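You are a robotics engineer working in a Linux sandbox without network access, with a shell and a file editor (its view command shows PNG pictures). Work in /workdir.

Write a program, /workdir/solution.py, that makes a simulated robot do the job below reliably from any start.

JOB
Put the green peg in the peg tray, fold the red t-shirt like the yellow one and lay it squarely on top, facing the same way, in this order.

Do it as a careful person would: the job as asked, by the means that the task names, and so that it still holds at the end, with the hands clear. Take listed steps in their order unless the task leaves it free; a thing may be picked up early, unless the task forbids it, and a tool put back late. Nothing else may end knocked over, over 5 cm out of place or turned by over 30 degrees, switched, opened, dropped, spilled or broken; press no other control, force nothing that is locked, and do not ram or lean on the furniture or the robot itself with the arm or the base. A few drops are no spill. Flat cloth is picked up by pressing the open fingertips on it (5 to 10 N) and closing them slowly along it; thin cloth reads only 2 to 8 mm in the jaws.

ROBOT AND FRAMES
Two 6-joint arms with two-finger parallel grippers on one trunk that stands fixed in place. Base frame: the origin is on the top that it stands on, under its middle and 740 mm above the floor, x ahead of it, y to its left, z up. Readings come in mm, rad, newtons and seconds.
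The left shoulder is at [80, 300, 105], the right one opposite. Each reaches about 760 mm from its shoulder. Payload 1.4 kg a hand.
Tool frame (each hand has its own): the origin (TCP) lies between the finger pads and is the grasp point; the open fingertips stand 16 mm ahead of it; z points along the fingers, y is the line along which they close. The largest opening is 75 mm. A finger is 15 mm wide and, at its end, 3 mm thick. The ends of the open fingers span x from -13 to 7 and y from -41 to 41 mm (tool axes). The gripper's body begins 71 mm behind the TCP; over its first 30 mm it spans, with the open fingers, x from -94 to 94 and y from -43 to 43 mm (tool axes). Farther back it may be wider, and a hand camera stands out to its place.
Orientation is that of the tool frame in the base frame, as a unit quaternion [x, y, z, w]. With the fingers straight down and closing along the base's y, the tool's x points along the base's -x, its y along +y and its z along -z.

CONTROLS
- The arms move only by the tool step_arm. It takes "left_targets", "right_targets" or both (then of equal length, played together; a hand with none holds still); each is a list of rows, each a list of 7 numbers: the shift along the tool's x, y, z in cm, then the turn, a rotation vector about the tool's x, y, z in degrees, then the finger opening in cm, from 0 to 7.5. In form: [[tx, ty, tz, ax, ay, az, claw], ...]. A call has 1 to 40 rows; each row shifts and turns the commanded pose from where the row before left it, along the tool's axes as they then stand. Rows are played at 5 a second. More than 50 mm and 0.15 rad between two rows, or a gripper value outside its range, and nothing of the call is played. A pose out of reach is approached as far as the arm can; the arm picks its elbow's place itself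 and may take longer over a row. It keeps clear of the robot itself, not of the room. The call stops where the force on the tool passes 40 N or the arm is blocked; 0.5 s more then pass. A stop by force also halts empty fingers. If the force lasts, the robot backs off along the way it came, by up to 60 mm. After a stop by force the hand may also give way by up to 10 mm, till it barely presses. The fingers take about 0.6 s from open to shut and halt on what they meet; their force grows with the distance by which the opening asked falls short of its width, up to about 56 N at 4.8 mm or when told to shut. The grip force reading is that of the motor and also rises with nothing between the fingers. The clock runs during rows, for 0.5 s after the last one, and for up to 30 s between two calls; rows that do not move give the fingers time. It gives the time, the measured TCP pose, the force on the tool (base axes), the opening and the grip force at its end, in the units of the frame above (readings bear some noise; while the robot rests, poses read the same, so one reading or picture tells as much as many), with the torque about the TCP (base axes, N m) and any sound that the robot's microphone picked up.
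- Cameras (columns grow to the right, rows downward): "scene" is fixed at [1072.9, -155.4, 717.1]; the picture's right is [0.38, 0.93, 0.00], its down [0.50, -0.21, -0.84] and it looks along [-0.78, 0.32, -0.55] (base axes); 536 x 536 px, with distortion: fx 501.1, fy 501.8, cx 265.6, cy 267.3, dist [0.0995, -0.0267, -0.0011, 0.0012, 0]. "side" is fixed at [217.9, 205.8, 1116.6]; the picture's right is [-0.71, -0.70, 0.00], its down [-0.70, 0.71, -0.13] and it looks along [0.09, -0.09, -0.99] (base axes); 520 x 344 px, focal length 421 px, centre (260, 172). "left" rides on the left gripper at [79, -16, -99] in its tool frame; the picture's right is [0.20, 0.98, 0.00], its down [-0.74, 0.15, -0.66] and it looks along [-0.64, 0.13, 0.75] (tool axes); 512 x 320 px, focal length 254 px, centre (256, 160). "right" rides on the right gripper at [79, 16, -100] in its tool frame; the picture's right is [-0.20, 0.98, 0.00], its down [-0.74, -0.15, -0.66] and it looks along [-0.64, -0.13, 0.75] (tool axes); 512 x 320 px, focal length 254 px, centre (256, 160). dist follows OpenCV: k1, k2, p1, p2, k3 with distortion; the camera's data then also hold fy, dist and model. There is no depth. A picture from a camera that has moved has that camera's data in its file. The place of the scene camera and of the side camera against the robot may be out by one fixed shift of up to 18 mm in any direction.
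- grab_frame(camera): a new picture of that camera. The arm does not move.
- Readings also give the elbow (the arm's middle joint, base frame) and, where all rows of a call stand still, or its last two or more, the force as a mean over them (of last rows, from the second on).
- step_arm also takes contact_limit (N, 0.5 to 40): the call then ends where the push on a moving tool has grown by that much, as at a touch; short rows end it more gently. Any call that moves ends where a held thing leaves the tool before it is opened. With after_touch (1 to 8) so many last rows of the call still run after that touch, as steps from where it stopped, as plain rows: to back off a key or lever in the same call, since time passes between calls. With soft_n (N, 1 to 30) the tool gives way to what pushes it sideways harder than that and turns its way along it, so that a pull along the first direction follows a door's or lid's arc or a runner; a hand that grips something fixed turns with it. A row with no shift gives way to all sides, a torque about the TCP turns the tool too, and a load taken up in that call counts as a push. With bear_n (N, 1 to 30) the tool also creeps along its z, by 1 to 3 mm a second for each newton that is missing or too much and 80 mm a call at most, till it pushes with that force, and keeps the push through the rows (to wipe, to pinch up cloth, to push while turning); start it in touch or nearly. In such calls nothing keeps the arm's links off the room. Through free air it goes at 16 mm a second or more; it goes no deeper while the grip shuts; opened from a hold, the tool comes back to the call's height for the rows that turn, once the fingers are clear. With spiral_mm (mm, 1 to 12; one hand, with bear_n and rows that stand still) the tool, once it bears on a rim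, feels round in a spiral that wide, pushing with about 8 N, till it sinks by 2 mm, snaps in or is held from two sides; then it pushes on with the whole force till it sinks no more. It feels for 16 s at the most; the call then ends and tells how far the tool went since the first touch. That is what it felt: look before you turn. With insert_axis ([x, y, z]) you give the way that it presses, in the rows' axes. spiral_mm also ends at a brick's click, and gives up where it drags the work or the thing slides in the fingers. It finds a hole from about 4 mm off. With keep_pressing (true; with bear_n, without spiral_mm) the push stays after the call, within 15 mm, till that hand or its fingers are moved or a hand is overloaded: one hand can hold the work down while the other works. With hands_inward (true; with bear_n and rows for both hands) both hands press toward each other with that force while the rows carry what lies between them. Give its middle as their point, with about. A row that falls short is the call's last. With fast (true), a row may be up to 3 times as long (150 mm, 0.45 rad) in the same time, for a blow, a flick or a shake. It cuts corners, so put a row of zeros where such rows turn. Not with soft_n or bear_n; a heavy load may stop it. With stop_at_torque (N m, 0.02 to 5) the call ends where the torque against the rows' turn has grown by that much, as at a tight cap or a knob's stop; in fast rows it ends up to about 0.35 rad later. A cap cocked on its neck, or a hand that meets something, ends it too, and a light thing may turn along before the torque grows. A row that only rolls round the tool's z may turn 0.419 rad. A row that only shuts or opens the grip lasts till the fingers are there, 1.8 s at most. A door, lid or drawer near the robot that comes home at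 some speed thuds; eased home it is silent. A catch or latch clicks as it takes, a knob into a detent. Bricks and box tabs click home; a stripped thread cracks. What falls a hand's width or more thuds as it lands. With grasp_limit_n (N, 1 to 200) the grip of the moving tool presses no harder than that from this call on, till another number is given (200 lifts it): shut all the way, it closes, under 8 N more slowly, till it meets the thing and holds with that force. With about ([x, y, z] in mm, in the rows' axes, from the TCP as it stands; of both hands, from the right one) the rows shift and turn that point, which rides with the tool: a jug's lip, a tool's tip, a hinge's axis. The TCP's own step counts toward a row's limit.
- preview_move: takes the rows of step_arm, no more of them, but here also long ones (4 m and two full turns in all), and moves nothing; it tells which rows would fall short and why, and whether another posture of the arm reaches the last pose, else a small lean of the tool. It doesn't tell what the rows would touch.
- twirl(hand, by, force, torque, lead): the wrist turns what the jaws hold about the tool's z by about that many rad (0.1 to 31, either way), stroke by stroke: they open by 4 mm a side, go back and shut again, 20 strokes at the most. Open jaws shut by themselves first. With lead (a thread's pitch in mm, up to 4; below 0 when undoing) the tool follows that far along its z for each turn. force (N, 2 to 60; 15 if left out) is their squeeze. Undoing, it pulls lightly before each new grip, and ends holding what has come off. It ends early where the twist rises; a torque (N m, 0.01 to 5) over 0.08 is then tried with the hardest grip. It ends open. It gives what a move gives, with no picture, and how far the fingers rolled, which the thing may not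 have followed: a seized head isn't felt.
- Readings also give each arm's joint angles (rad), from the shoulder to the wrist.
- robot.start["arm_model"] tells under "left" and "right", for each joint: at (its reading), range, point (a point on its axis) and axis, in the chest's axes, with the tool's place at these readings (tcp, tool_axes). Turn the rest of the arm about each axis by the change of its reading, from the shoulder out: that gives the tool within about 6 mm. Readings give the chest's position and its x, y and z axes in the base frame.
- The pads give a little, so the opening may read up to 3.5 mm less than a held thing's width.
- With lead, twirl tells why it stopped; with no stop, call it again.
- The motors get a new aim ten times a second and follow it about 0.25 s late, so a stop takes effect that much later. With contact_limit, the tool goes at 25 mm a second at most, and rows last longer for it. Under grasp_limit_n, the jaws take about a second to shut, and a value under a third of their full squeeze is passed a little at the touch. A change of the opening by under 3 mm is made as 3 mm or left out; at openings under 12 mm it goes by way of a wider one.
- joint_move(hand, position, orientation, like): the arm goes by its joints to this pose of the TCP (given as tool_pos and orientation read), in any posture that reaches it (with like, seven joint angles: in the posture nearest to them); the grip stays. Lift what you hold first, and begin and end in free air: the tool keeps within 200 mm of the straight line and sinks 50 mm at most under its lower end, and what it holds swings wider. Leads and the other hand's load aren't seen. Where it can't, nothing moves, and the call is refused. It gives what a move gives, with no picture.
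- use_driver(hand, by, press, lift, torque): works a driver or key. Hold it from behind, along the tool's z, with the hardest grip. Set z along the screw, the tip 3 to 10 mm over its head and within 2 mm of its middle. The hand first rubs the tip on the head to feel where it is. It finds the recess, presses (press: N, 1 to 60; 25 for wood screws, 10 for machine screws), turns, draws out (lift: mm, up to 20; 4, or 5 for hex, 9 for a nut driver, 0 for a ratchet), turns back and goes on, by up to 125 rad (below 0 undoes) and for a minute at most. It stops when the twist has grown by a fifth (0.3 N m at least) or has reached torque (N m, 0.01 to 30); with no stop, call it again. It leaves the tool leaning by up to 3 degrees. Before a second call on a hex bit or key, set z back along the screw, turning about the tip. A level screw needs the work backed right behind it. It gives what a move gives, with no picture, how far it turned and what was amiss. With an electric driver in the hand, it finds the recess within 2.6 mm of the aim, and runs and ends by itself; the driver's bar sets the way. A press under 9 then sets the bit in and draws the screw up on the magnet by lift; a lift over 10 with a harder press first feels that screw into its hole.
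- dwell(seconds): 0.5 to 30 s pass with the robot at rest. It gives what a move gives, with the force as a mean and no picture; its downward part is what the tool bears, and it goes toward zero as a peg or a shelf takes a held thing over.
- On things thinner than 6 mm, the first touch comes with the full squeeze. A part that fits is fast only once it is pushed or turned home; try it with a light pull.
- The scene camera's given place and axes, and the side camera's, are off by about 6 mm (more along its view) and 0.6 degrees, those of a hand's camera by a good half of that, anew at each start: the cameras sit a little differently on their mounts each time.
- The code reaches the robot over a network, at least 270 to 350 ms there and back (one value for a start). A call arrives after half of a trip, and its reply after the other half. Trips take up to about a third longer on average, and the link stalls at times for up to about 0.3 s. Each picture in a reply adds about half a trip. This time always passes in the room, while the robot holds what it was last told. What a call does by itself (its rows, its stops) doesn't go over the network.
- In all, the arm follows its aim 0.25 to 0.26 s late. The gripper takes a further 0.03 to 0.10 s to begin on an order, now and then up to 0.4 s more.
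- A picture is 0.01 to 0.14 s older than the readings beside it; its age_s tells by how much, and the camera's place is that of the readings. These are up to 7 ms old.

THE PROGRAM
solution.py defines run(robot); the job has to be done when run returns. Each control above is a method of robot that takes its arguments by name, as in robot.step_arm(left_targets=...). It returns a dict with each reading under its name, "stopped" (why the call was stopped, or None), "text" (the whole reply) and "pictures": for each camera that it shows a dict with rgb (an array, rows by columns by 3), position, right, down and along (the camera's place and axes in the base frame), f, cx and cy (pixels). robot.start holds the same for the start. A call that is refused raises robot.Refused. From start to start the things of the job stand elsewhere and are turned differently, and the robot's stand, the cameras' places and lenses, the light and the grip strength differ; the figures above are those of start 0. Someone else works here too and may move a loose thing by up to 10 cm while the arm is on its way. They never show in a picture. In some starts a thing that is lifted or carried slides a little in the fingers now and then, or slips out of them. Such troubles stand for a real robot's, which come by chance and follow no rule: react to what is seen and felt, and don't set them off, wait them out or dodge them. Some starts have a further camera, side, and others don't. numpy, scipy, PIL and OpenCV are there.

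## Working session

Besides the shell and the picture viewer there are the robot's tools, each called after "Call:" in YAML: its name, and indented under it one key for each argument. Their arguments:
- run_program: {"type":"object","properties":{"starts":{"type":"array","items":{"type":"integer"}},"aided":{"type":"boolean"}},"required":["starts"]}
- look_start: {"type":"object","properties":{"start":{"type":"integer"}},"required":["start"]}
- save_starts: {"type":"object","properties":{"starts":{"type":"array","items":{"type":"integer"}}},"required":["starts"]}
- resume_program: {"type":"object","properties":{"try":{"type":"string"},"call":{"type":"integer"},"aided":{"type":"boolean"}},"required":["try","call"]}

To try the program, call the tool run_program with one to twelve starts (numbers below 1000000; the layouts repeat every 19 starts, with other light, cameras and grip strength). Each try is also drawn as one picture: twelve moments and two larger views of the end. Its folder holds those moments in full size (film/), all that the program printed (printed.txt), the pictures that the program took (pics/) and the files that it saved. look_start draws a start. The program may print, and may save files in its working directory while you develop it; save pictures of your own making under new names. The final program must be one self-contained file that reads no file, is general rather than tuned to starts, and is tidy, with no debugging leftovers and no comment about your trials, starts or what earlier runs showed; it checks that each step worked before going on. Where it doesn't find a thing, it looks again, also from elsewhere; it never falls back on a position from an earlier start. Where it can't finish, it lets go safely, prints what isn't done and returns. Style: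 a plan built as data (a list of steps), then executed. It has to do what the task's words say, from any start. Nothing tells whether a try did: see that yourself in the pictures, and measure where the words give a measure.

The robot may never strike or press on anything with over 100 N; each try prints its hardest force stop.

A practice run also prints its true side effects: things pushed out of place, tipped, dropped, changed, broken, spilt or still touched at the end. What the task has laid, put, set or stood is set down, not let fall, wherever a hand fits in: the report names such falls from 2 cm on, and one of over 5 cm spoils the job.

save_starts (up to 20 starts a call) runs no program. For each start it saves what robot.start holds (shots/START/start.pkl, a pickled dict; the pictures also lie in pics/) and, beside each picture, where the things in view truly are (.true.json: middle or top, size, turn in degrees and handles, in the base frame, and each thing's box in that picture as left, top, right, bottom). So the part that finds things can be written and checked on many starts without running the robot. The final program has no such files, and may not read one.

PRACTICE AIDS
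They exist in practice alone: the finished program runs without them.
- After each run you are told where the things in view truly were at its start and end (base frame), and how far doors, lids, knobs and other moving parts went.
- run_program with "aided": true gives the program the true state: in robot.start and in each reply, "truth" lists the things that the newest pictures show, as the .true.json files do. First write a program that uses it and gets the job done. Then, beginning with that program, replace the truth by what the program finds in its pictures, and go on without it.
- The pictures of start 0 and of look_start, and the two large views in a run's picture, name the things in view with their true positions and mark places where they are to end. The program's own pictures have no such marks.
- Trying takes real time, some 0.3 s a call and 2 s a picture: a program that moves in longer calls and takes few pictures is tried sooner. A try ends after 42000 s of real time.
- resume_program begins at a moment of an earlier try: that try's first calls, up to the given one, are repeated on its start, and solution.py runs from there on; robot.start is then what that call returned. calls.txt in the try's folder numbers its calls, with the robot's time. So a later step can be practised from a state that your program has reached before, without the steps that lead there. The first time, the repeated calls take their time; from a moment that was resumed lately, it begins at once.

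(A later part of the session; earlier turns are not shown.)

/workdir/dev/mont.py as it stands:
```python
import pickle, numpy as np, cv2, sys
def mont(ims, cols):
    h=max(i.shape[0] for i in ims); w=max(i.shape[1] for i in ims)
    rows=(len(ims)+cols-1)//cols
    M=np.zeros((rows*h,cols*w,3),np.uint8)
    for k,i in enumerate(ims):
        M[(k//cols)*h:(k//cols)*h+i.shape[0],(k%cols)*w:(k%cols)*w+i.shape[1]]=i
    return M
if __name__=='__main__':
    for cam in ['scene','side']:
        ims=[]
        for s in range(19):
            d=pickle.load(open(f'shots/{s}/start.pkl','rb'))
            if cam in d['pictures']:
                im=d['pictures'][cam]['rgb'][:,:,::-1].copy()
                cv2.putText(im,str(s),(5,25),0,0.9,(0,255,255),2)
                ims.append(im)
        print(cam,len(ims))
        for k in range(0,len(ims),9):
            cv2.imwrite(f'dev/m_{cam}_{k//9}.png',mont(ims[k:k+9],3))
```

```bash
cd /workdir; cat dev/kin.py dev/mot0.py dev/opt0.py
```

```text
import math
import numpy as np
from scipy.spatial.transform import Rotation as Rot

HANDS = ("left", "right")
AXIS = {"left": np.array([60.0, 300.0]), "right": np.array([60.0, -300.0])}
SHOULDER_OUT, SHOULDER_Z = 20.0, 105.0
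UPPER, FORE, FORE_BEND, WRIST, HAND, CRANK = 264.0, 252.2, 0.2402, 74.0, 166.3, 44.0
LOW = np.array([-2.5, -1.53, 0.30, -1.535, -1.535, -2.059])
HIGH = np.array([2.5, 2.05, 3.05, 1.535, 1.535, 2.059])
UP = np.array([0.0, 0.0, 1.0])


def unit(v):
    v = np.asarray(v, float)
    return v / max(np.linalg.norm(v), 1e-9)


def forward(hand, q, links=False):
    """Tool pose for the joints (pan, shoulder, elbow, pitch, yaw, roll)."""
    out = np.array([math.cos(q[0]), math.sin(q[0]), 0.0])
    side = np.cross(UP, out)
    ray = lambda a: math.sin(a) * out + math.cos(a) * UP
    shoulder = np.append(AXIS[hand], SHOULDER_Z) + SHOULDER_OUT * out
    elbow = shoulder + UPPER * ray(q[1])
    wrist = elbow + FORE * ray(q[1] + q[2] - FORE_BEND)
    pitch = q[1] + q[2] + q[3]
    knuckle = wrist + WRIST * ray(pitch)
    z = math.cos(q[4]) * ray(pitch) + math.sin(q[4]) * side
    x0 = ray(pitch + math.pi / 2)
    x = math.cos(q[5]) * x0 + math.sin(q[5]) * np.cross(z, x0)
    p, R = knuckle + HAND * z + CRANK * x, np.column_stack([x, np.cross(z, x), z])
    return (p, R, [shoulder, elbow, wrist, knuckle]) if links else (p, R)


def inverse(hand, p, R):
    """Joints for a tool pose, or None where the links can't span it."""
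    x, z = R[:, 0], R[:, 2]
    knuckle = p - HAND * z - CRANK * x
    d = knuckle[:2] - AXIS[hand]
    pan = math.atan2(d[1], d[0])
    out = np.array([math.cos(pan), math.sin(pan), 0.0])
    side = np.array([-out[1], out[0], 0.0])
    yaw = math.asin(max(-1.0, min(1.0, z @ side)))
    pitch = math.atan2(z @ out, z[2])
    if pitch < -0.5:
        pitch += 2 * math.pi
    r = math.hypot(*d) - SHOULDER_OUT - WRIST * math.sin(pitch)
    h = knuckle[2] - SHOULDER_Z - WRIST * math.cos(pitch)
    c = (r * r + h * h - UPPER ** 2 - FORE ** 2) / (2 * UPPER * FORE)
    if abs(c) > 1:
        return None
    bend = math.acos(c)
    lift = math.atan2(r, h) - math.atan2(FORE * math.sin(bend), UPPER + FORE * c)
    x0 = math.cos(pitch) * out - math.sin(pitch) * UP
    roll = math.atan2(x @ np.cross(z, x0), x @ x0)
    return np.array([pan, lift, bend + FORE_BEND, pitch - lift - bend - FORE_BEND, yaw, roll])
import time, pickle, builtins
def print(*a):
    with open('log.txt','a') as f: builtins.print(*a,file=f)
PEGS=[(252,-82),(206,-194),(263,-172),(315,-24),(235,-58),(181,-95),(191,-144),(225,153),(117,15),(317,-69),(196,-209),(171,18),(165,81),(273,-64),(156,-32),(247,-120),(233,-151),(59,-107),(191,6)]
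def layout(robot):
    p=[t for t in robot.start['truth'] if t['name']=='green peg'][0]['centre']
    return int(np.argmin([math.hypot(p[0]-a,p[1]-b) for a,b in PEGS]))
np.set_printoptions(precision=1, suppress=True, linewidth=160)

def margin(hand, p, R):
    q = inverse(hand, p, R)
    return -9.0 if q is None else float(min((q - LOW).min(), (HIGH - q).min()))

def frame(close, tilt):
    """fingers close along azimuth `close`; tilt>0 leans the fingers toward -x0"""
    y = np.array([math.cos(close), math.sin(close), 0.0])
    x0 = np.cross(y, -UP)
    z = -UP * math.cos(tilt) - x0 * math.sin(tilt)
    return np.column_stack([np.cross(y, z), y, z])

def radial(hand, p):
    d = p[:2] - AXIS[hand]
    return math.atan2(d[1], d[0])

def best_frame(hand, pts, close, lo=-30, hi=38, want=0.0):
    best = None
    for c in (close, close + math.pi):
        for t in range(lo, hi + 1, 2):
            R = frame(c, math.radians(t))
            m = min(margin(hand, p, R) for p in pts)
            s = 10 * min(m, 0.15) + 0.2 * min(m, 0.6) - 0.01 * abs(t - want)
            if best is None or s > best[0]:
                best = (s, R, m, t)
    return best[1:]

def natural(hand, p, twist=0.0, want=0.0):
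    """pointing along the arm's plane, as steep as the joints allow"""
    best = None
    for t in range(-20, 125, 2):
        R = frame(radial(hand, p) + math.pi / 2, math.radians(t)) @ Rot.from_rotvec([0, 0, twist]).as_matrix()
        s = 10 * min(margin(hand, p, R), 0.15) - 0.01 * abs(t - want)
        if best is None or s > best[0]:
            best = (s, R)
    return best[1]

class Bot:
    def __init__(s, robot):
        s.robot = robot; s.r = robot.start; s.t0 = time.time()
        s.cmd = {h: s.meas(h) for h in HANDS}
        s.claw = {h: s.r[h + "_opening"] for h in HANDS}
        s.n = 0; s.log = []
    def meas(s, h):
        return np.array(s.r[h + "_tool_pos"], float), Rot.from_quat(s.r[h + "_orientation"]).as_matrix()
    def shirt(s):
        for t in s.r.get('truth', []):
            if t['name'] == 'red t-shirt': return t
    def play(s, paths, tag='', **kw):
        n = max(len(v) for v in paths.values())
        paths = {h: v + [v[-1]] * (n - len(v)) for h, v in paths.items()}
        for k in range(0, n, 40):
            args = {}
            m0 = {h: s.meas(h) for h in paths}; c0 = dict(s.cmd)
            for h, path in paths.items():
                p, R = s.cmd[h]; rows = []
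                for p1, R1, c in path[k:k + 40]:
                    rows.append([*(R.T @ (p1 - p) / 10), *np.degrees(Rot.from_matrix(R.T @ R1).as_rotvec()), min(7.5, max(0, c / 10))])
                    p, R = p1, R1; s.claw[h] = c
                args[h + "_targets"] = np.array(rows).tolist(); s.cmd[h] = (p, R)
            s.r = s.robot.step_arm(**args, **kw)
            extra = [l for l in s.r['text'].split('\n') if not l.startswith(('left_', 'right_', 'chest', 'clock', 'left joints', 'right joints'))]
            print(f"[{s.r['clock']:.1f}s real {time.time()-s.t0:.0f}] {tag} rows {len(rows)} stopped={s.r['stopped']}", extra)
            for h in paths:
                p, R = s.meas(h)
                print('    ', h, 'at', p, 'err', p - s.cmd[h][0], np.degrees(Rot.from_matrix(R @ s.cmd[h][1].T).as_rotvec()), 'open', s.r[h + '_opening'], 'F', s.r[h + '_wrist_force'], s.r[h+'_finger_force'])
            if s.r['stopped'] or any('out of reach' in e for e in extra):
                for h in paths: s.cmd[h] = s.meas(h)
                return False
            if 'bear_n' in kw:
                for h in paths: s.cmd[h] = s.meas(h)
        return True
    def line(s, h, p1, R1, claw=None, n=None, step=45.0, start=None):
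        p, R = start or s.cmd[h]
        rv = Rot.from_matrix(R.T @ R1).as_rotvec()
        n = n or max(1, math.ceil(np.linalg.norm(p1 - p) / step), math.ceil(np.linalg.norm(rv) / 0.14))
        c = s.claw[h] if claw is None else claw
        return [(p + (p1 - p) * k / n, R @ Rot.from_rotvec(rv * k / n).as_matrix(), c) for k in range(1, n + 1)]
    def jline(s, h, p1, R1, claw=None, start=None):
        q0 = inverse(h, *(start or s.cmd[h])); q1 = inverse(h, p1, R1)
        c = s.claw[h] if claw is None else claw
        for n in range(1, 200):
            P = [forward(h, q0 + (q1 - q0) * k / n) for k in range(n + 1)]
            if all(np.linalg.norm(a[0] - b[0]) < 48 and Rot.from_matrix(a[1].T @ b[1]).magnitude() < 0.145 for a, b in zip(P, P[1:])):
                return [(p, R, c) for p, R in P[1:]]
    def resample(s, tracks, step=45.0, turn=0.14):
        """tracks: hand -> list of (p,R) key poses, equal length; both move in step"""
        out = {h: [] for h in tracks}; cur = dict(s.cmd)
        for k in range(len(next(iter(tracks.values())))):
            n = 1
            for h, t in tracks.items():
                n = max(n, math.ceil(np.linalg.norm(t[k][0] - cur[h][0]) / step), math.ceil(Rot.from_matrix(cur[h][1].T @ t[k][1]).magnitude() / turn))
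            for h, t in tracks.items():
                out[h] += s.line(h, t[k][0], t[k][1], n=n, start=cur[h]); cur[h] = t[k][:2]
        return out
    def snap(s, *cams):
        out = {}
        for c in cams:
            r = s.robot.grab_frame(camera=c); out[c] = r['pictures'][c]
            if 'truth' in r: s.r = dict(s.r, truth=r['truth'])
        t = s.shirt()
        if t: print('   truth', t['own_corners'], 'neck', t['neck'], 'open', t['lies_open'], 'top', t['top_z'])
        return out
    def pinch(s, hands, bear=7):
        s.play({h: [(*s.cmd[h], s.claw[h] * (1 - k / 4)) for k in range(0, 5)] for h in hands}, 'shut', **({'bear_n':bear} if bear else {}))

# spheres of the hand in tool axes: x, y, z, radius
HAND_BALLS = np.array([[79, 0, -99, 28], [30, 0, -120, 18], [-44, 0, -105, 52], [-70, 0, -88, 42], [-20, 0, -45, 30], [-44, 0, -166, 45]], float)

def chain(hand, Q):
    """Batched forward kinematics: TCP, axes and spheres for joint rows Q."""
    Q = np.atleast_2d(Q); zero = np.zeros(len(Q)); col = lambda a: a[:, None]
    out = np.stack([np.cos(Q[:, 0]), np.sin(Q[:, 0]), zero], 1)
    side = np.stack([-out[:, 1], out[:, 0], zero], 1)
    ray = lambda a: col(np.sin(a)) * out + col(np.cos(a)) * UP
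    shoulder = np.append(AXIS[hand], SHOULDER_Z) + SHOULDER_OUT * out
    elbow = shoulder + UPPER * ray(Q[:, 1])
    wrist = elbow + FORE * ray(Q[:, 1] + Q[:, 2] - FORE_BEND)
    pitch = Q[:, 1] + Q[:, 2] + Q[:, 3]
    link, x0 = ray(pitch), ray(pitch + math.pi / 2)
    knuckle = wrist + WRIST * link
    c, s = col(np.cos(Q[:, 4])), col(np.sin(Q[:, 4]))
    z, y0 = c * link + s * side, c * side - s * link
    c, s = col(np.cos(Q[:, 5])), col(np.sin(Q[:, 5]))
    x, y = c * x0 + s * y0, c * y0 - s * x0
    p = knuckle + HAND * z + CRANK * x
    R = np.stack([x, y, z], 2)
    balls = np.concatenate([p[:, None] + np.einsum("nij,kj->nki", R, HAND_BALLS[:, :3]),
                            np.stack([knuckle - 55 * x0, wrist, wrist - 35 * x0, (2 * wrist + elbow) / 3, (wrist + 2 * elbow) / 3, elbow, (elbow + shoulder) / 2], 1)], 1)
    return p, R, balls

RADII = np.concatenate([HAND_BALLS[:, 3], [40, 48, 40, 42, 45, 55, 45]])

def arm_for(hand, p, W):
    """Joints that put the TCP at p for rows W of (pitch, yaw, roll), and the span asked of the two long links."""
    sp, cp, sy, cy, sr, cr = (f(W[:, k]) for k in range(3) for f in (np.sin, np.cos))
    along = WRIST + HAND * cy - CRANK * sr * sy
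    side = HAND * sy + CRANK * sr * cy
    d = p[:2] - AXIS[hand]; far = max(math.hypot(*d), 1.0)
    turn = np.arcsin(np.clip(side / far, -0.99, 0.99))
    r = far * np.cos(turn) - SHOULDER_OUT - along * sp - CRANK * cr * cp
    h = p[2] - SHOULDER_Z - along * cp + CRANK * cr * sp
    span = np.hypot(r, h)
    c = np.clip((span ** 2 - UPPER ** 2 - FORE ** 2) / (2 * UPPER * FORE), -0.999, 0.98)
    bend = np.arccos(c)
    lift = np.arctan2(r, h) - np.arctan2(FORE * np.sin(bend), UPPER + FORE * c)
    return np.stack([math.atan2(d[1], d[0]) - turn, lift, bend + FORE_BEND, W[:, 0] - lift - bend - FORE_BEND, W[:, 1], W[:, 2]], 1), span

def posture(goals, start, others=None, keep=0.25, iters=30):
    """goals: hand -> (p, [(axis index, direction, weight)...]); start: hand -> joints"""
    hands = list(goals); w0 = np.concatenate([[start[h][1:4].sum(), *start[h][4:]] for h in hands]); n = len(w0)
    fixed = [chain(h, q)[2] for h, q in (others or {}).items()]
    def res(W):
        out = [keep * (W - w0)]; B = list(fixed)
        for i, h in enumerate(hands):
            q, span = arm_for(h, goals[h][0], W[:, 3 * i:3 * i + 3]); p, R, balls = chain(h, q); B.append(balls)
            out.append(0.6 * np.maximum(0, span - 503)[:, None])
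            out += [w * (R[:, :, k] - d) for k, d, w in goals[h][1]]
            out.append(60 * np.maximum(0, np.maximum(LOW + 0.1 - q, q - HIGH + 0.1)))
            out.append(0.3 * np.maximum(0, RADII - balls[:, :, 2] - 5))
            out.append(0.3 * np.maximum(0, RADII + 50 - np.linalg.norm(balls[:, :, :2], axis=2)))
        if len(B) == 2:
            d = np.linalg.norm(B[0][:, :, None] - B[1][:, None], axis=3) - RADII[:, None] - RADII
            out.append(0.15 * np.maximum(0, 35 - d).reshape(len(W), -1))
        return np.concatenate(out, 1)
    w = w0.copy(); E = np.vstack([np.zeros(n), 1e-5 * np.eye(n)]); A = np.array([1, .5, .25, .1, .03])[:, None]
    for it in range(iters):
        r = res(w + E); J = (r[1:] - r[0]) / 1e-5
        step = -np.linalg.solve(J @ J.T + 0.3 * np.eye(n), J @ r[0])
        T = w + A * step * min(1, 0.5 / (np.abs(step).max() + 1e-9))
        c = (res(T) ** 2).sum(1); k = c.argmin(); c0 = r[0] @ r[0]
        if c[k] < c0: w = T[k]
        if c[k] > c0 - 1e-4: break
    return {h: arm_for(h, goals[h][0], w[None, 3 * i:3 * i + 3])[0][0] for i, h in enumerate(hands)}, float((res(w[None])[0, n:] ** 2).sum())

def seed(hand, p, want):
    pitch = 2.9 - max(0, p[2] - 100) / 250
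    return list(arm_for(hand, p, np.array([[pitch, 0, r] for r in (-1.4, 0, 1.4)]))[0])

def best_posture(goals, others=None):
    import itertools
    hands = list(goals); per = []
    for h in hands:
        c = [posture({h: goals[h]}, {h: q}, others, keep=0.02) for q in seed(h, *goals[h])]
        per.append(min(c, key=lambda a: a[1])[0][h])
    return posture(goals, dict(zip(hands, per)), others, keep=0.02)

def rows_between(q0, q1, step=47.0, turn=0.142):
    for n in range(1, 300):
        P = {h: chain(h, q0[h] + np.linspace(0, 1, n + 1)[:, None] * (q1[h] - q0[h])) for h in q1}
        if all(np.linalg.norm(np.diff(p, axis=0), axis=1).max() <= step and
               ((np.einsum("nij,nij->n", R[1:], R[:-1]) - 1) / 2).min() >= math.cos(turn) for p, R, _ in P.values()):
            return {h: list(zip(P[h][0][1:], P[h][1][1:])) for h in q1}

def timed(qs, step=47.0, turn=0.142):
    """rows along a list of joint key postures, evenly paced"""
    hands = list(qs[-1]); t = np.linspace(0, len(qs) - 1, 12 * (len(qs) - 1) + 1)
    dense = {h: np.stack([np.interp(t, np.arange(len(qs)), [q[h][j] for q in qs]) for j in range(6)], 1) for h in hands}
    cost = np.zeros(len(t) - 1)
    for h in hands:
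        p, R, _ = chain(h, dense[h])
        ang = np.arccos(np.clip((np.einsum("nij,nij->n", R[1:], R[:-1]) - 1) / 2, -1, 1))
        cost = np.maximum(cost, np.maximum(np.linalg.norm(np.diff(p, axis=0), axis=1) / step, ang / turn))
    s = np.concatenate([[0], np.cumsum(cost + 1e-6)]); at = np.linspace(0, s[-1], math.ceil(s[-1]) + 1)[1:]
    out = {}
    for h in hands:
        p, R, _ = chain(h, np.stack([np.interp(at, s, dense[h][:, j]) for j in range(6)], 1)); out[h] = list(zip(p, R))
    return out

def track(q, keys, others=None):
    """keys: list of goals; returns joint key postures beginning with q"""
    qs = [{h: q[h] for h in keys[0]}]
    for g in keys:
        nq, c = posture(g, qs[-1], others); qs.append(nq)
        e = max(np.linalg.norm(chain(h, nq[h])[0][0] - g[h][0]) for h in g)
        if e > 3: print('   track: short by', round(e), {h: g[h][0] for h in g})
    return qs

U = unit([1, 1, 0]); V = unit([-1, 1, 0])
T = lambda u, v, z: u * U + v * V + z * UP
```

```bash
cd /workdir; cat dev/e3.py dev/fake.py dev/ortho.py dev/show.py dev/tr.py
```

```text
def survey(b, robot, L):
    rng = np.random.default_rng(L); out = []
    q = {h: inverse(h, np.array([330., s * 230, 130]), frame(math.pi / 2, 0.3)) for h, s in (('left', 1), ('right', -1))}
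    go(b, [b.q(), q], None, 'up')
    while time.time() - b.t0 < 780:
        c = np.array([rng.uniform(200, 450), rng.uniform(-60, 150), rng.choice([20, 20, 100, 250])]); a = rng.uniform(0.6, 2.8)
        d = np.array([math.cos(a), math.sin(a), 0]); paths = {}; ok = True
        for h, s in (('left', 1), ('right', -1)):
            for _ in range(300):
                R = frame(radial(h, c) + math.pi / 2, rng.uniform(-0.2, 1.3 if c[2] > 50 else 0.7)) @ Rot.from_rotvec([rng.normal() * 0.25, 0, 0]).as_matrix() @ Rot.from_rotvec([0, 0, rng.uniform(-2, 2)]).as_matrix()
                P = [c + s * d * w for w in np.arange(200, 19, -6)]
                if all(margin(h, p, R) > 0.05 for p in P[::5]): break
            else: ok = False
            paths[h] = [(p, R) for p in P]
        if not ok: continue
        args = {}
        for h in HANDS:
            q0 = inverse(h, *b.cmd[h]); q1 = inverse(h, *paths[h][0])
            paths[h] = [forward(h, q0 + (q1 - q0) * k / 8) for k in range(1, 8)] + paths[h]
            p, R = b.cmd[h]; rows = []
            for p1, R1 in paths[h]:
                rows.append([*(R.T @ (p1 - p) / 10), *np.degrees(Rot.from_matrix(R.T @ R1).as_rotvec()), 7.5]); p, R = p1, R1
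            args[h + '_targets'] = np.array(rows).tolist()
        try: txt = robot.preview_move(**args)['text']
        except robot.Refused as e: txt = 'refused ' + str(e)
        out.append((paths, txt))
        if len(out) < 5: print(txt)
    pickle.dump(out, open('survey.pkl', 'wb'))

Bot.q = lambda s: {h: inverse(h, *s.cmd[h]) for h in HANDS}
def rowsof(b, qs, claw=None, step=47.0):
    return {h: [(p, R, b.claw[h] if claw is None else claw) for p, R in v] for h, v in timed(qs, step).items()}
def go(b, qs, claw, tag, step=47.0, **kw):
    return b.play(rowsof(b, qs, claw, step), tag, **kw)
def cat(*parts):
    return {h: sum((p[h] for p in parts), []) for h in parts[0]}
def hold(q, claw, n):
    out = {}
    for h in q:
        p, R = forward(h, q[h]); out[h] = [(p + UP * 0.15 * ((n - k - 1) % 2), R, claw) for k in range(n)]
    return out
def az(a): return np.array([math.cos(a), math.sin(a), 0])
def either(pts, closes, others=None, wz=2.0):
    import itertools
    best = None
    for sg in itertools.product((1, -1), repeat=len(pts)):
        g = {h: (pts[h], [(1, s * closes[h], 10.0), (2, -UP, wz)]) for h, s in zip(pts, sg)}
        q, c = best_posture(g, others)
        c += 0.1 * sum(q[h][5] ** 2 for h in q)
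        if best is None or c < best[0]: best = (c, q, g)
    return best
def shifted(q, d):
    g = {}
    for h in q:
        p, R = forward(h, q[h]); g[h] = (p + d, [(1, R[:, 1], 4.0), (2, R[:, 2], 4.0)])
    return g
def park(b):
    q = {'left': inverse('left', np.array([190., 560, 260]), natural('left', np.array([190., 560, 260]))), 'right': inverse('right', np.array([330., -420, 260]), natural('right', np.array([330., -420, 260])))}
    return q

def run(robot):
    b = Bot(robot); L = layout(robot)
    if L in (2, 6, 18): return survey(b, robot, L)
    t = b.shirt(); oc = np.array(t['own_corners']); c = np.array(t['centre']) * [1, 1, 0]
    A = unit((oc[3] - oc[2]) * [1, 1, 0]); B = np.cross(UP, A); aa = math.atan2(A[1], A[0])
    H = lambda a, bb, z: c + a * A + bb * B + z * UP
    #          P closing, opening, mode
    var = {0: (1.2, 70, 'in'), 10: (1.2, 70, 'out'), 16: (0.1, 50, 'in'), 12: (0.1, 50, 'out'), 3: (1.2, 50, 'in_shake'), 9: (0.1, 50, 'in_shake'), 13: (1.2, 70, 'in_low'), 1: (0.1, 50, 'in_low'), 14: (1.2, 50, 'in')}[L]
    cl, op, mode = var
    cost, qg, g = either({'right': H(-138, 35, 12), 'left': H(103, 17, 12)}, {'right': az(aa + cl), 'left': az(aa + 1.57)})
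    print('grasp cost', cost, qg)
    qo = track(qg, [shifted(qg, 45 * UP), shifted(qg, 90 * UP)])
    Rg = {h: forward(h, qg[h])[1] for h in HANDS}; pg = {h: forward(h, qg[h])[0] for h in HANDS}
    a0 = math.atan2(*(pg['left'] - pg['right'])[1::-1]); sg = {'left': 1, 'right': -1}
    def key(mid, a, w, wz=1.0):
        Rz = Rot.from_rotvec([0, 0, a - a0]).as_matrix()
        return {h: (mid + sg[h] * w / 2 * az(a), [(0, Rz @ Rg[h][:, 0], 1.0), (1, Rz @ Rg[h][:, 1], 1.0), (2, -UP, wz)]) for h in HANDS}
    m0 = (pg['left'] + pg['right']) / 2; W = 300; a1 = math.pi / 4
    if mode == 'out':
        m1 = T(270, -90, 390); ends = [T(270, -200, 280), T(270, -300, 150), T(270, -360, 40), T(270, -370, 25)]
    elif mode == 'in_low':
        m1 = T(270, -460, 330); ends = [T(270, -460, 200), T(270, -400, 90), T(270, -300, 50), T(270, -200, 50), T(270, -100, 40), T(270, -40, 25)]
    else:
        m1 = T(270, -440, 380); ends = [T(270, -330, 290), T(270, -220, 180), T(270, -110, 60), T(270, -40, 25)]
    keys = [key(m0 + 70 * UP, a0, 250)] + [key((m0 + (m1 - m0) * f ** 2) * [1, 1, 0] + UP * (80 + 300 * min(1, 1.25 * f)), a0 + (a1 - a0) * f, 260 + (W - 260) * f) for f in (0.25, 0.5, 0.75)] + [key(m1, a1, W)]
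    q1 = track(qg, keys)
    q2 = track(q1[-1], [key(e, a1, W - 3 * k, 2) for k, e in enumerate(ends)])
    qs = track(q1[-1], [key(m1 + 60 * UP - 0 * V, a1, W)])
    q3 = track(q2[-1], [shifted(q2[-1], 60 * UP), shifted(q2[-1], 130 * UP)])
    go(b, [b.q(), qo[-1]], op, 'over')
    b.play(cat(rowsof(b, qo[::-1], op, 35), hold(qg, op, 1), hold(qg, 0, 5)), 'down shut')
    go(b, q1, 0, 'lift')
    b.snap('scene')
    if 'shake' in mode:
        up, dn = ({h: [(*forward(h, q[h]), 0)] for h in HANDS} for q in (qs[-1], qs[0]))
        b.play(cat(up, dn, up, dn, up, dn), 'shake', fast=True)
    b.play(cat(rowsof(b, q2, 0), hold(q2[-1], 60, 3), rowsof(b, q3, 60)), 'lay')
    go(b, [b.q(), park(b)], 75, 'park')
    b.snap('scene', 'side')
"""dry run of solution.py against a kinematic stand-in (no physics)"""
import sys,pickle,json,glob,os,numpy as np,importlib.util,time
from scipy.spatial.transform import Rotation as Rot
spec=importlib.util.spec_from_file_location('sol','/workdir/solution.py'); S=importlib.util.module_from_spec(spec); spec.loader.exec_module(S)
class Fake:
    class Refused(Exception): pass
    def __init__(s,n):
        s.start=pickle.load(open(f'/workdir/shots/{n}/start.pkl','rb'))
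        T={}
        for f in glob.glob(f'/workdir/shots/{n}/pics/*.true.json'):
            for t in json.load(open(f))['things']: T[t['name'],'centre' in t]=t
        s.start['truth']=list(T.values()); s.r=dict(s.start); s.r['text']=''
    def step_arm(s,**k):
        r=dict(s.r)
        for h in S.HANDS:
            if h+'_targets' in k:
                p=np.array(r[h+'_tool_pos']);R=Rot.from_quat(r[h+'_orientation']).as_matrix(); rows=k[h+'_targets']; assert len(rows)<=40
                for row in rows:
                    m=3 if k.get('fast') else 1
                    assert np.linalg.norm(row[:3])<=5*m and np.radians(np.linalg.norm(row[3:6]))<=0.15*m,row
                    p=p+R@np.array(row[:3])*10; R=R@Rot.from_rotvec(np.radians(row[3:6])).as_matrix()
                    if S.margin(h,p,R)<0: print('LIMIT',h,p,S.inverse(h,p,R))
                r[h+'_tool_pos']=p.tolist(); r[h+'_orientation']=Rot.from_matrix(R).as_quat().tolist(); r[h+'_opening']=max(3,row[6]*10)
        r['clock']+=0.85+0.2*len(rows); s.r=r; return r
    def grab_frame(s,camera): return s.start
    def preview_move(s,**k): time.sleep(1); return {'text':''}
    def dwell(s,seconds): return s.r
if __name__=='__main__':
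    os.makedirs('/tmp/fk',exist_ok=True); os.chdir('/tmp/fk')
    for n in map(int,sys.argv[1:]):
        if os.path.exists('log.txt'): os.remove('log.txt')
        t=time.time(); f=Fake(n); S.run(f); print('start',n,'cpu',round(time.time()-t,1),'clock',round(f.r['clock'],1))
        print(''.join(l[:170] for l in open('log.txt') if not l.startswith(('     ','   truth'))))
import pickle,numpy as np,cv2,sys
sys.path.insert(0,'/workdir/dev')
from mont import mont
def project(c,P):
    d=P-np.array(c['position']); z=d@np.array(c['along']); z=np.where(z>1,z,np.nan); x=d@np.array(c['right'])/z; y=d@np.array(c['down'])/z
    if 'dist' in c:
        k1,k2,p1,p2,k3=c['dist']; r2=x*x+y*y; g=1+k1*r2+k2*r2**2+k3*r2**3
        x,y=x*g+2*p1*x*y+p2*(r2+2*x*x), y*g+p1*(r2+2*y*y)+2*p2*x*y
        x=np.where(r2<1.5,x,np.nan)
    return np.stack([c['cx']+c['f']*x,c['cy']+c.get('fy',c['f'])*y],-1)
def ortho(c,z=0,res=2,x0=-150,x1=900,y0=-450,y1=750):
    # image: up = +x, left = +y
    X,Y=np.meshgrid(np.arange(x1,x0,-res),np.arange(y1,y0,-res),indexing='ij')
    uv=np.nan_to_num(project(c,np.stack([X,Y,np.full(X.shape,z)],-1).astype(float)),nan=-9).astype(np.float32)
    im=cv2.remap(c['rgb'],uv[...,0]-0.5,uv[...,1]-0.5,cv2.INTER_LINEAR)[:,:,::-1].copy()
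    for x in range(-100,x1,100):
        for y in range(-400,y1,100): cv2.circle(im,(int((y1-y)/res),int((x1-x)/res)),2 if x and y else 3,(255,255,0),-1)
    return im
if __name__=='__main__':
    ims=[]
    for s in [0,17,7,5]:
        d=pickle.load(open(f'shots/{s}/start.pkl','rb'))
        ims.append(ortho(d['pictures']['side']))
    cv2.imwrite('dev/o.png',mont(ims,2))
import cv2,sys,glob,json,numpy as np
sys.path.insert(0,'/workdir/dev')
from mont import mont
from ortho import ortho
def load(f):
    c=json.load(open(f[:-4]+'.json')); c['rgb']=cv2.imread(f)[:,:,::-1].copy(); return c
if __name__=='__main__':
    run,cam,idx=sys.argv[1],sys.argv[2],int(sys.argv[3]); raw=len(sys.argv)>4
    ims=[]
    for d in sorted(glob.glob(f'/workdir/runs/{run}_start*'),key=lambda d:int(d.split('start')[1])):
        fs=sorted(glob.glob(f'{d}/pics/*_{cam}.png'))
        try: c=load(fs[idx])
        except IndexError: continue
        im=cv2.resize(c['rgb'][:,:,::-1],None,fx=.75,fy=.75,interpolation=cv2.INTER_AREA) if raw else ortho(c,z=3,res=1.7,x0=0,x1=680,y0=-280,y1=400)
        cv2.putText(im,d.split('start')[1],(5,25),0,0.9,(0,255,255),2); ims.append(im)
    cv2.imwrite('/workdir/dev/o.png',mont(ims,3 if len(ims)<10 else 4))
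import json,glob,numpy as np,pickle
for s in range(19):
    T={}
    for f in glob.glob(f'shots/{s}/pics/*.true.json'):
        for t in json.load(open(f))['things']:
            if 'centre' in t: T[t['name']]=t
    r=T['red t-shirt']
    oc=np.array(r['own_corners']); c=np.array(r['centre'])
    d=oc[3]-oc[2]; a=np.arctan2(d[1],d[0])
    R=np.array([[np.cos(a),np.sin(a),0],[-np.sin(a),np.cos(a),0],[0,0,1]])
    y=T['folded yellow t-shirt'];b=T.get('folded blue t-shirt',{})
    print(s,'red',c,round(np.degrees(a)),((oc-c*[1,1,0])@R.T).round().astype(int).tolist(),((np.array(r['neck'])-c*[1,1,0])@R.T).round(),r['top_z'],r['lies_open'])
    print('    yel',y['centre'],y['size'],y['yaw'],y['foot_top_z'],'blue',b.get('centre'),b.get('yaw'),'tray',T['peg tray']['centre'],T['peg tray']['yaw'],'peg',T['green peg']['centre'],T['green peg']['yaw'], [k for k in T if k not in('red t-shirt','folded yellow t-shirt','folded blue t-shirt','peg tray','green peg','blue peg')])
    d=pickle.load(open(f'shots/{s}/start.pkl','rb'))
    P=d['pictures']
    print('    scene',P['scene']['position'],P['scene']['f'],'side',P['side']['position'],P['side']['f'], d['left_tool_pos'], d['chest position'])
```

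```bash
cd /workdir; python3 dev/tr.py; cat shots/0/pics/000_side.true.json 2>/dev/null || ls shots/0/pics
```

```text
0 red [318. 105.  26.] 96 [[15, 10, 1], [-52, 14, 1], [-94, 15, 5], [97, 15, 1]] [-97.  62.   1.] 73.0 0.24
    yel [606.0, 292.0, 31.0] [189.0, 229.0, 21.0] 46.0 [21.0, 42.0] blue [605.0, 289.0, 10.0] 43.0 tray [421.0, 533.0, 15.0] 42.0 peg [252.0, -82.0, 8.0] 65.0 []
    scene [1072.9 -155.4  717.1] 501.1 side [ 217.9  205.8 1116.6] 421.1 [397.7, 293.4, 112.5] [-0.0, 0.1, 105.1]
1 red [334. 126.  26.] 63 [[16, 11, 1], [-51, 14, 1], [-93, 15, 5], [98, 15, 1]] [-97.  62.   1.] 73.0 0.24
    yel [573.0, 264.0, 31.0] [189.0, 229.0, 21.0] 41.0 [21.0, 42.0] blue [575.0, 263.0, 10.0] 38.0 tray [354.0, 400.0, 15.0] 45.0 peg [206.0, -194.0, 8.0] 13.0 []
    scene [1027.6  428.4 1092.2] 709.1 side [ 351.4  357.6 1023.9] 304.7 [398.0, 293.2, 114.5] [-0.1, 0.1, 105.1]
2 red [369. 138.  26.] 54 [[15, 11, 1], [-52, 13, 1], [-94, 15, 5], [98, 15, 1]] [-97.  62.   1.] 73.0 0.24
    yel [663.0, 351.0, 31.0] [189.0, 229.0, 21.0] 50.0 [21.0, 42.0] blue [658.0, 347.0, 10.0] 47.0 tray [401.0, 439.0, 15.0] 61.0 peg [263.0, -172.0, 8.0] -179.0 []
    scene [796.2 309.1 907.6] 588.9 side [ 190.9  325.2 1045.4] 393.0 [397.6, 293.7, 113.0] [-0.1, 0.0, 105.0]
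3 red [294. 173.  26.] 95 [[15, 12, 1], [-51, 15, 1], [-94, 15, 5], [98, 15, 1]] [-97.  62.   1.] 73.0 0.24
    yel [660.0, 421.0, 31.0] [189.0, 229.0, 21.0] 41.0 [21.0, 42.0] blue [661.0, 420.0, 10.0] 39.0 tray [390.0, 568.0, 15.0] 9.0 peg [315.0, -24.0, 8.0] 12.0 []
    scene [1187.2  -93.7 1103.4] 680.7 side [ 247.2   98.9 1091.7] 294.6 [396.9, 292.9, 112.9] [-0.0, -0.1, 104.7]
4 red [322.  81.  26.] 75 [[16, 11, 1], [-51, 13, 1], [-93, 15, 5], [97, 15, 1]] [-97.  62.   1.] 73.0 0.24
    yel [615.0, 364.0, 31.0] [189.0, 229.0, 21.0] 46.0 [21.0, 42.0] blue [614.0, 361.0, 10.0] 43.0 tray [349.0, 503.0, 15.0] 50.0 peg [235.0, -58.0, 8.0] 9.0 []
    scene [1021.3  463.1  629.5] 676.8 side [ 266.8  206.3 1100.1] 289.7 [398.5, 293.5, 108.5] [-0.2, -0.1, 105.0]
5 red [230.  71.  26.] 87 [[15, 12, 1], [-52, 15, 1], [-94, 16, 5], [97, 16, 1]] [-97.  63.   1.] 73.0 0.24
    yel [541.0, 309.0, 31.0] [189.0, 229.0, 21.0] 52.0 [21.0, 42.0] blue [536.0, 304.0, 10.0] 50.0 tray [321.0, 423.0, 15.0] 76.0 peg [181.0, -95.0, 8.0] 174.0 []
    scene [1333.4  148.6  825.7] 709.1 side [ 460.8  274.7 1027.3] 322.4 [398.0, 293.0, 114.3] [-0.0, 0.0, 104.9]
6 red [394. 234.  26.] 68 [[16, 12, 1], [-51, 15, 1], [-94, 16, 5], [98, 16, 1]] [-96.  62.   1.] 73.0 0.24
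    yel [658.0, 424.0, 31.0] [189.0, 229.0, 21.0] 53.0 [21.0, 42.0] blue [652.0, 419.0, 10.0] 50.0 tray [422.0, 605.0, 15.0] 17.0 peg [191.0, -144.0, 8.0] 41.0 []
    scene [1084.3  331.3  798.6] 492.1 side [  39.4   52.6 1159.7] 290.8 [397.8, 293.1, 115.1] [0.1, 0.0, 105.1]
7 red [406. 141.  26.] 73 [[15, 11, 1], [-52, 14, 1], [-94, 16, 5], [98, 16, 1]] [-97.  63.   1.] 73.0 0.24
    yel [691.0, 381.0, 31.0] [189.0, 229.0, 21.0] 52.0 [21.0, 42.0] blue [685.0, 376.0, 10.0] 50.0 tray [386.0, 538.0, 15.0] 30.0 peg [225.0, 153.0, 8.0] -87.0 []
    scene [1481.6 -743.6  996.4] 709.1 side [ 526.2  331.2 1039.8] 350.2 [397.7, 293.1, 111.8] [-0.1, -0.1, 105.0]
8 red [405. 144.  26.] 67 [[15, 11, 1], [-51, 14, 1], [-94, 15, 5], [98, 15, 1]] [-97.  63.   1.] 73.0 0.24
    yel [672.0, 448.0, 31.0] [189.0, 229.0, 21.0] 46.0 [21.0, 42.0] blue [671.0, 445.0, 10.0] 43.0 tray [410.0, 508.0, 15.0] 29.0 peg [117.0, 15.0, 8.0] 165.0 []
    scene [819.8 363.9 942.3] 602.5 side [ 191.1   37.1 1119.9] 297.3 [397.5, 294.0, 113.1] [-0.1, -0.1, 105.1]
9 red [353. 203.  26.] 88 [[15, 12, 1], [-52, 15, 1], [-94, 16, 5], [97, 16, 1]] [-96.  63.   1.] 73.0 0.24
    yel [676.0, 366.0, 31.0] [189.0, 229.0, 21.0] 45.0 [21.0, 42.0] blue [675.0, 363.0, 10.0] 43.0 tray [485.0, 485.0, 15.0] 32.0 peg [317.0, -69.0, 8.0] -4.0 []
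    scene [1000.9  160.9  853.3] 541.2 side [ 170.1  237.7 1055.3] 429.2 [396.7, 293.3, 104.1] [0.1, 0.0, 105.1]
10 red [347. 131.  26.] 89 [[16, 11, 1], [-51, 14, 1], [-93, 15, 5], [98, 15, 1]] [-96.  62.   1.] 73.0 0.24
    yel [562.0, 252.0, 31.0] [189.0, 229.0, 21.0] 49.0 [21.0, 42.0] blue [558.0, 249.0, 10.0] 47.0 tray [485.0, 513.0, 15.0] 62.0 peg [196.0, -209.0, 8.0] 64.0 []
    scene [991.4 119.4 918.8] 464.3 side [  42.   322.9 1104. ] 384.8 [398.0, 293.0, 113.9] [-0.1, 0.1, 104.9]
11 red [348. 209.  26.] 66 [[14, 12, 1], [-52, 14, 1], [-94, 15, 5], [97, 15, 1]] [-97.  62.   1.] 73.0 0.24
    yel [666.0, 438.0, 31.0] [189.0, 229.0, 21.0] 51.0 [21.0, 42.0] blue [661.0, 433.0, 10.0] 49.0 tray [388.0, 495.0, 15.0] 28.0 peg [171.0, 18.0, 8.0] -142.0 []
    scene [1030.5 -176.8  722.9] 560.2 side [ 512.1  218.  1076.2] 356.8 [398.4, 293.4, 112.9] [-0.2, -0.1, 105.1]
12 red [341. 133.  26.] 91 [[16, 12, 1], [-51, 15, 1], [-93, 16, 5], [98, 16, 1]] [-96.  63.   1.] 73.0 0.24
    yel [608.0, 310.0, 31.0] [189.0, 229.0, 21.0] 43.0 [21.0, 42.0] blue [608.0, 308.0, 10.0] 41.0 tray [386.0, 547.0, 15.0] 71.0 peg [165.0, 81.0, 8.0] -24.0 []
    scene [1034.7  426.5 1210.4] 646.4 side [ 298.7   51.7 1104.2] 260.3 [398.0, 292.9, 112.6] [0.1, 0.1, 105.0]
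13 red [330. 196.  26.] 95 [[16, 11, 1], [-51, 15, 1], [-93, 15, 5], [98, 15, 1]] [-96.  63.   1.] 73.0 0.24
    yel [559.0, 319.0, 31.0] [189.0, 229.0, 21.0] 43.0 [21.0, 42.0] blue [559.0, 318.0, 10.0] 41.0 tray [355.0, 448.0, 15.0] 84.0 peg [273.0, -64.0, 8.0] 25.0 []
    scene [860.1 128.4 872.8] 454.1 side [ 398.1  421.8 1359.3] 451.1 [397.2, 293.3, 113.1] [0.0, 0.1, 105.1]
14 red [390. 152.  26.] 64 [[15, 11, 1], [-52, 14, 1], [-94, 15, 5], [97, 15, 1]] [-97.  61.   1.] 73.0 0.24
    yel [643.0, 351.0, 31.0] [189.0, 229.0, 21.0] 48.0 [21.0, 42.0] blue [640.0, 348.0, 10.0] 45.0 tray [375.0, 478.0, 15.0] 38.0 peg [156.0, -32.0, 8.0] -65.0 []
    scene [1770.1  -72.   997.4] 709.1 side [ 461.9  234.1 1084.7] 318.1 [398.7, 293.3, 112.7] [-0.2, -0.0, 105.0]
15 red [297.  48.  26.] 101 [[15, 11, 1], [-51, 14, 1], [-94, 15, 5], [98, 15, 1]] [-96.  61.   1.] 73.0 0.24
    yel [557.0, 251.0, 31.0] [189.0, 229.0, 21.0] 50.0 [21.0, 42.0] blue [552.0, 247.0, 10.0] 48.0 tray [412.0, 441.0, 15.0] 23.0 peg [247.0, -120.0, 8.0] -99.0 []
    scene [1045.4   25.2  716.8] 551.0 side [  45.8  295.5 1010.1] 434.2 [397.8, 293.1, 113.0] [-0.0, 0.1, 105.0]
16 red [354.  79.  26.] 82 [[16, 11, 1], [-51, 14, 1], [-94, 15, 5], [98, 15, 1]] [-97.  62.   1.] 73.0 0.24
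    yel [578.0, 270.0, 31.0] [189.0, 229.0, 21.0] 44.0 [21.0, 42.0] blue [578.0, 267.0, 10.0] 42.0 tray [401.0, 396.0, 15.0] 48.0 peg [233.0, -151.0, 8.0] -134.0 []
    scene [849.5 577.8 629.8] 566.9 side [ 178.4  -68.3 1062.6] 282.5 [398.0, 293.8, 105.4] [-0.0, 0.0, 104.9]
17 red [205. -17.  26.] 102 [[15, 11, 1], [-51, 14, 1], [-94, 15, 5], [98, 15, 1]] [-97.  63.   1.] 73.0 0.24
    yel [477.0, 170.0, 31.0] [189.0, 229.0, 21.0] 39.0 [21.0, 42.0] blue [479.0, 170.0, 10.0] 36.0 tray [349.0, 372.0, 15.0] 13.0 peg [59.0, -107.0, 8.0] -159.0 []
    scene [ 895.1 -384.6  693. ] 658.7 side [  47.  -158.3 1058.9] 455.9 [398.1, 292.9, 112.6] [-0.0, 0.1, 105.1]
18 red [399. 123.  26.] 56 [[15, 11, 1], [-51, 14, 1], [-93, 15, 5], [95, 15, 1]] [-96.  62.   1.] 73.0 0.24
    yel [565.0, 259.0, 31.0] [189.0, 229.0, 21.0] 47.0 [21.0, 42.0] blue [564.0, 255.0, 10.0] 45.0 tray [427.0, 518.0, 15.0] 10.0 peg [191.0, 6.0, 8.0] -164.0 []
    scene [969.8 123.3 872.1] 558.9 side [ 184.4  132.4 1446.9] 405.4 [398.1, 293.7, 112.0] [-0.1, 0.0, 105.0]
{"time_s": 0.0, "things": [{"name": "green peg", "centre": [252.0, -82.0, 8.0], "size": [102.0, 18.0, 16.0], "yaw": 65.0, "tilt": 0, "foot_top_z": [0.0, 16.0], "box": [305, 134, 342, 153]}, {"name": "peg tray", "top": [421.0, 533.0, 5.0], "size": [140.0, 75.0], "yaw": 42.0}, {"name": "red t-shirt", "centre": [318.0, 105.0, 26.0], "corners": [[410.0, 146.0, 31.0], [272.0, 231.0, 7.0], [238.0, 23.0, 8.0], [401.0, 22.0, 5.0]], "top_z": 73.0, "own_corners": [[306.0, 119.0, 1.0], [310.0, 52.0, 1.0], [313.0, 10.0, 5.0], [293.0, 200.0, 1.0]], "lies_open": 0.24, "neck": [266.0, 2.0, 1.0], "box": [220, 133, 302, 223]}, {"name": "folded yellow t-shirt", "centre": [606.0, 292.0, 31.0], "size": [189.0, 229.0, 21.0], "yaw": 46.0, "tilt": 0, "foot_top_z": [21.0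, 42.0], "box": [93, 108, 161, 193]}, {"name": "folded blue t-shirt", "centre": [605.0, 289.0, 10.0], "size": [189.0, 229.0, 21.0], "yaw": 43.0, "tilt": 0, "foot_top_z": [-2.0, 22.0], "box": [107, 108, 165, 157]}, {"name": "peg tray", "centre": [421.0, 533.0, 15.0], "size": [150.0, 85.0, 30.0], "yaw": 42.0, "tilt": 0, "foot_top_z": [0.0, 30.0], "box": [78, 249, 143, 286]}, {"name": "blue peg", "centre": [410.0, 552.0, 13.0], "size": [102.0, 18.0, 16.0], "yaw": 45.0, "tilt": 0, "foot_top_z": [5.0, 21.0], "box": [88, 272, 129, 280]}]}
```

View /workdir/start0/pics/000_scene.png

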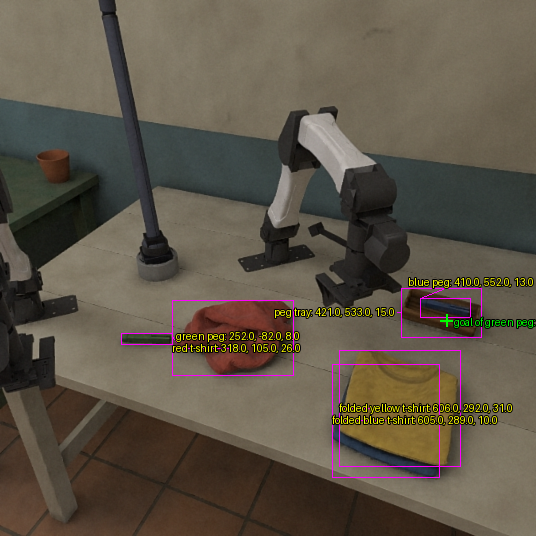

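View /workdir/start0/pics/000_side.png

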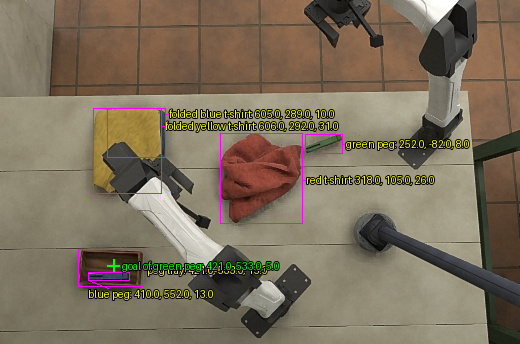

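```bash
cd /workdir; python3 dev/show.py 005 side -1; cp dev/o.png dev/o5.png
```

```text
(no output)
```

View /workdir/dev/o5.png

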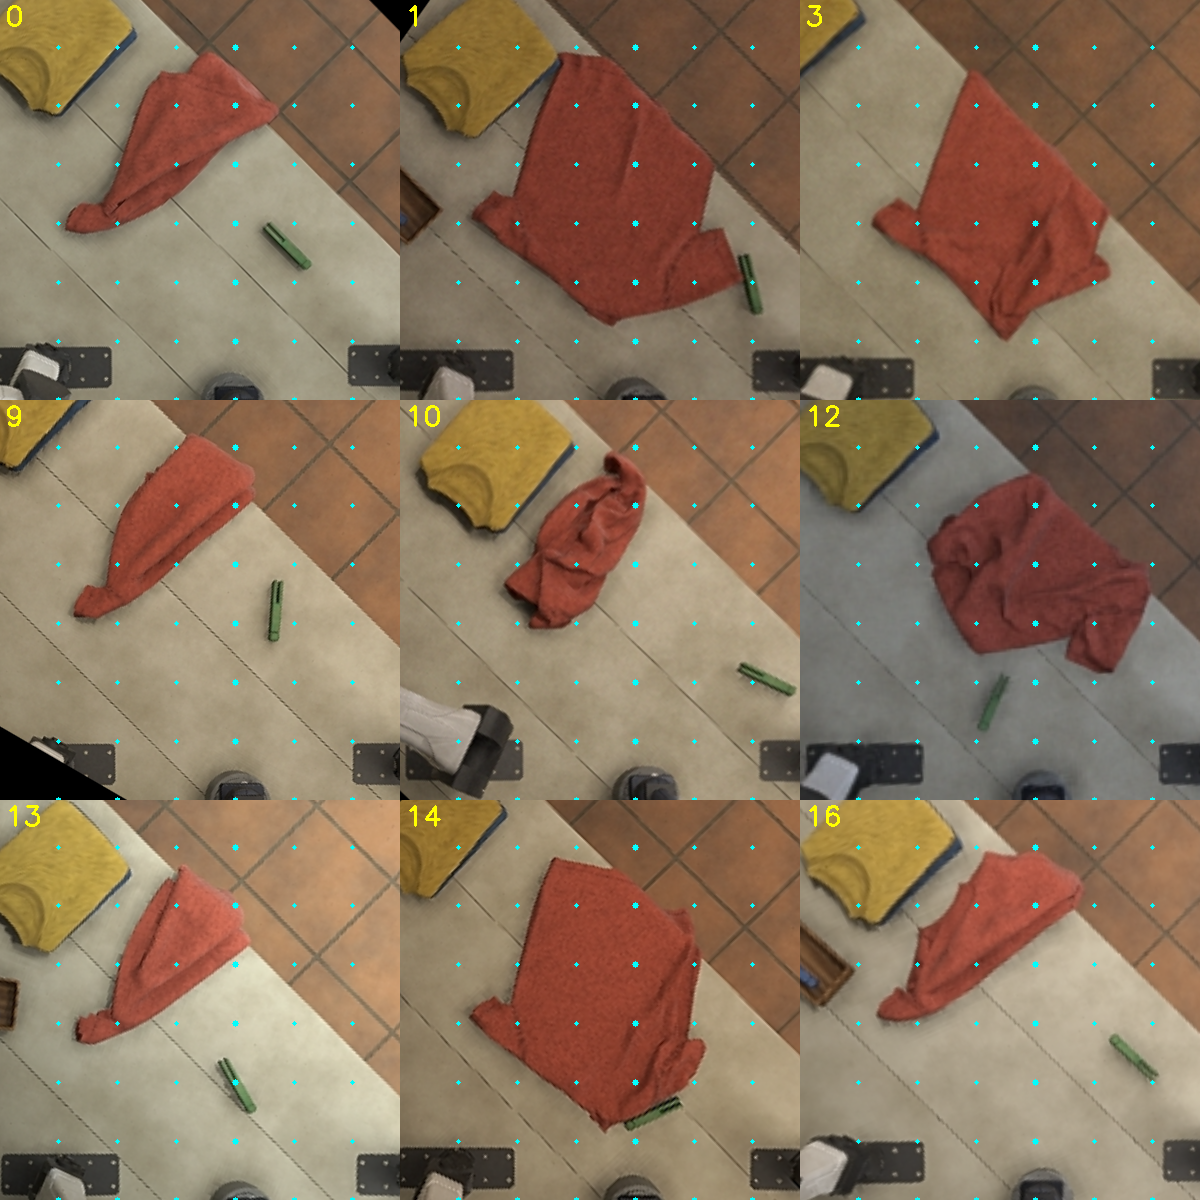

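Call:
save_starts:
  starts: [19,20,21,22,23,24,25,26,27,28,29,30,31,32,33,34,35,36,37,38]

```text
shots/19: start.pkl, pics/000_scene.true.json, pics/000_right.true.json, pics/000_left.true.json, pics/000_side.true.json
shots/20: start.pkl, pics/000_scene.true.json, pics/000_right.true.json, pics/000_left.true.json, pics/000_side.true.json
shots/21: start.pkl, pics/000_scene.true.json, pics/000_right.true.json, pics/000_left.true.json, pics/000_side.true.json
shots/22: start.pkl, pics/000_scene.true.json, pics/000_right.true.json, pics/000_left.true.json, pics/000_side.true.json
shots/23: start.pkl, pics/000_scene.true.json, pics/000_right.true.json, pics/000_left.true.json, pics/000_side.true.json
shots/24: start.pkl, pics/000_scene.true.json, pics/000_right.true.json, pics/000_left.true.json, pics/000_side.true.json
shots/25: start.pkl, pics/000_scene.true.json, pics/000_right.true.json, pics/000_left.true.json, pics/000_side.true.json
shots/26: start.pkl, pics/000_scene.true.json, pics/000_right.true.json, pics/000_left.true.json, pics/000_side.true.json
shots/27: start.pkl, pics/000_scene.true.json, pics/000_right.true.json, pics/000_left.true.json, pics/000_side.true.json
shots/28: start.pkl, pics/000_scene.true.json, pics/000_right.true.json, pics/000_left.true.json, pics/000_side.true.json
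shots/29: start.pkl, pics/000_scene.true.json, pics/000_right.true.json, pics/000_left.true.json, pics/000_side.true.json
shots/30: start.pkl, pics/000_scene.true.json, pics/000_right.true.json, pics/000_left.true.json, pics/000_side.true.json
shots/31: start.pkl, pics/000_scene.true.json, pics/000_right.true.json, pics/000_left.true.json, pics/000_side.true.json
shots/32: start.pkl, pics/000_scene.true.json, pics/000_right.true.json, pics/000_left.true.json, pics/000_side.true.json
shots/33: start.pkl, pics/000_scene.true.json, pics/000_right.true.json, pics/000_left.true.json, pics/000_side.true.json
shots/34: start.pkl, pics/000_scene.true.json, pics/000_right.true.json, pics/000_left.true.json, pics/000_side.true.json
shots/35: start.pkl, pics/000_scene.true.json, pics/000_right.true.json, pics/000_left.true.json, pics/000_side.true.json
shots/36: start.pkl, pics/000_scene.true.json, pics/000_right.true.json, pics/000_left.true.json, pics/000_side.true.json
shots/37: start.pkl, pics/000_scene.true.json, pics/000_right.true.json, pics/000_left.true.json, pics/000_side.true.json
shots/38: start.pkl, pics/000_scene.true.json, pics/000_right.true.json, pics/000_left.true.json, pics/000_side.true.json
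```

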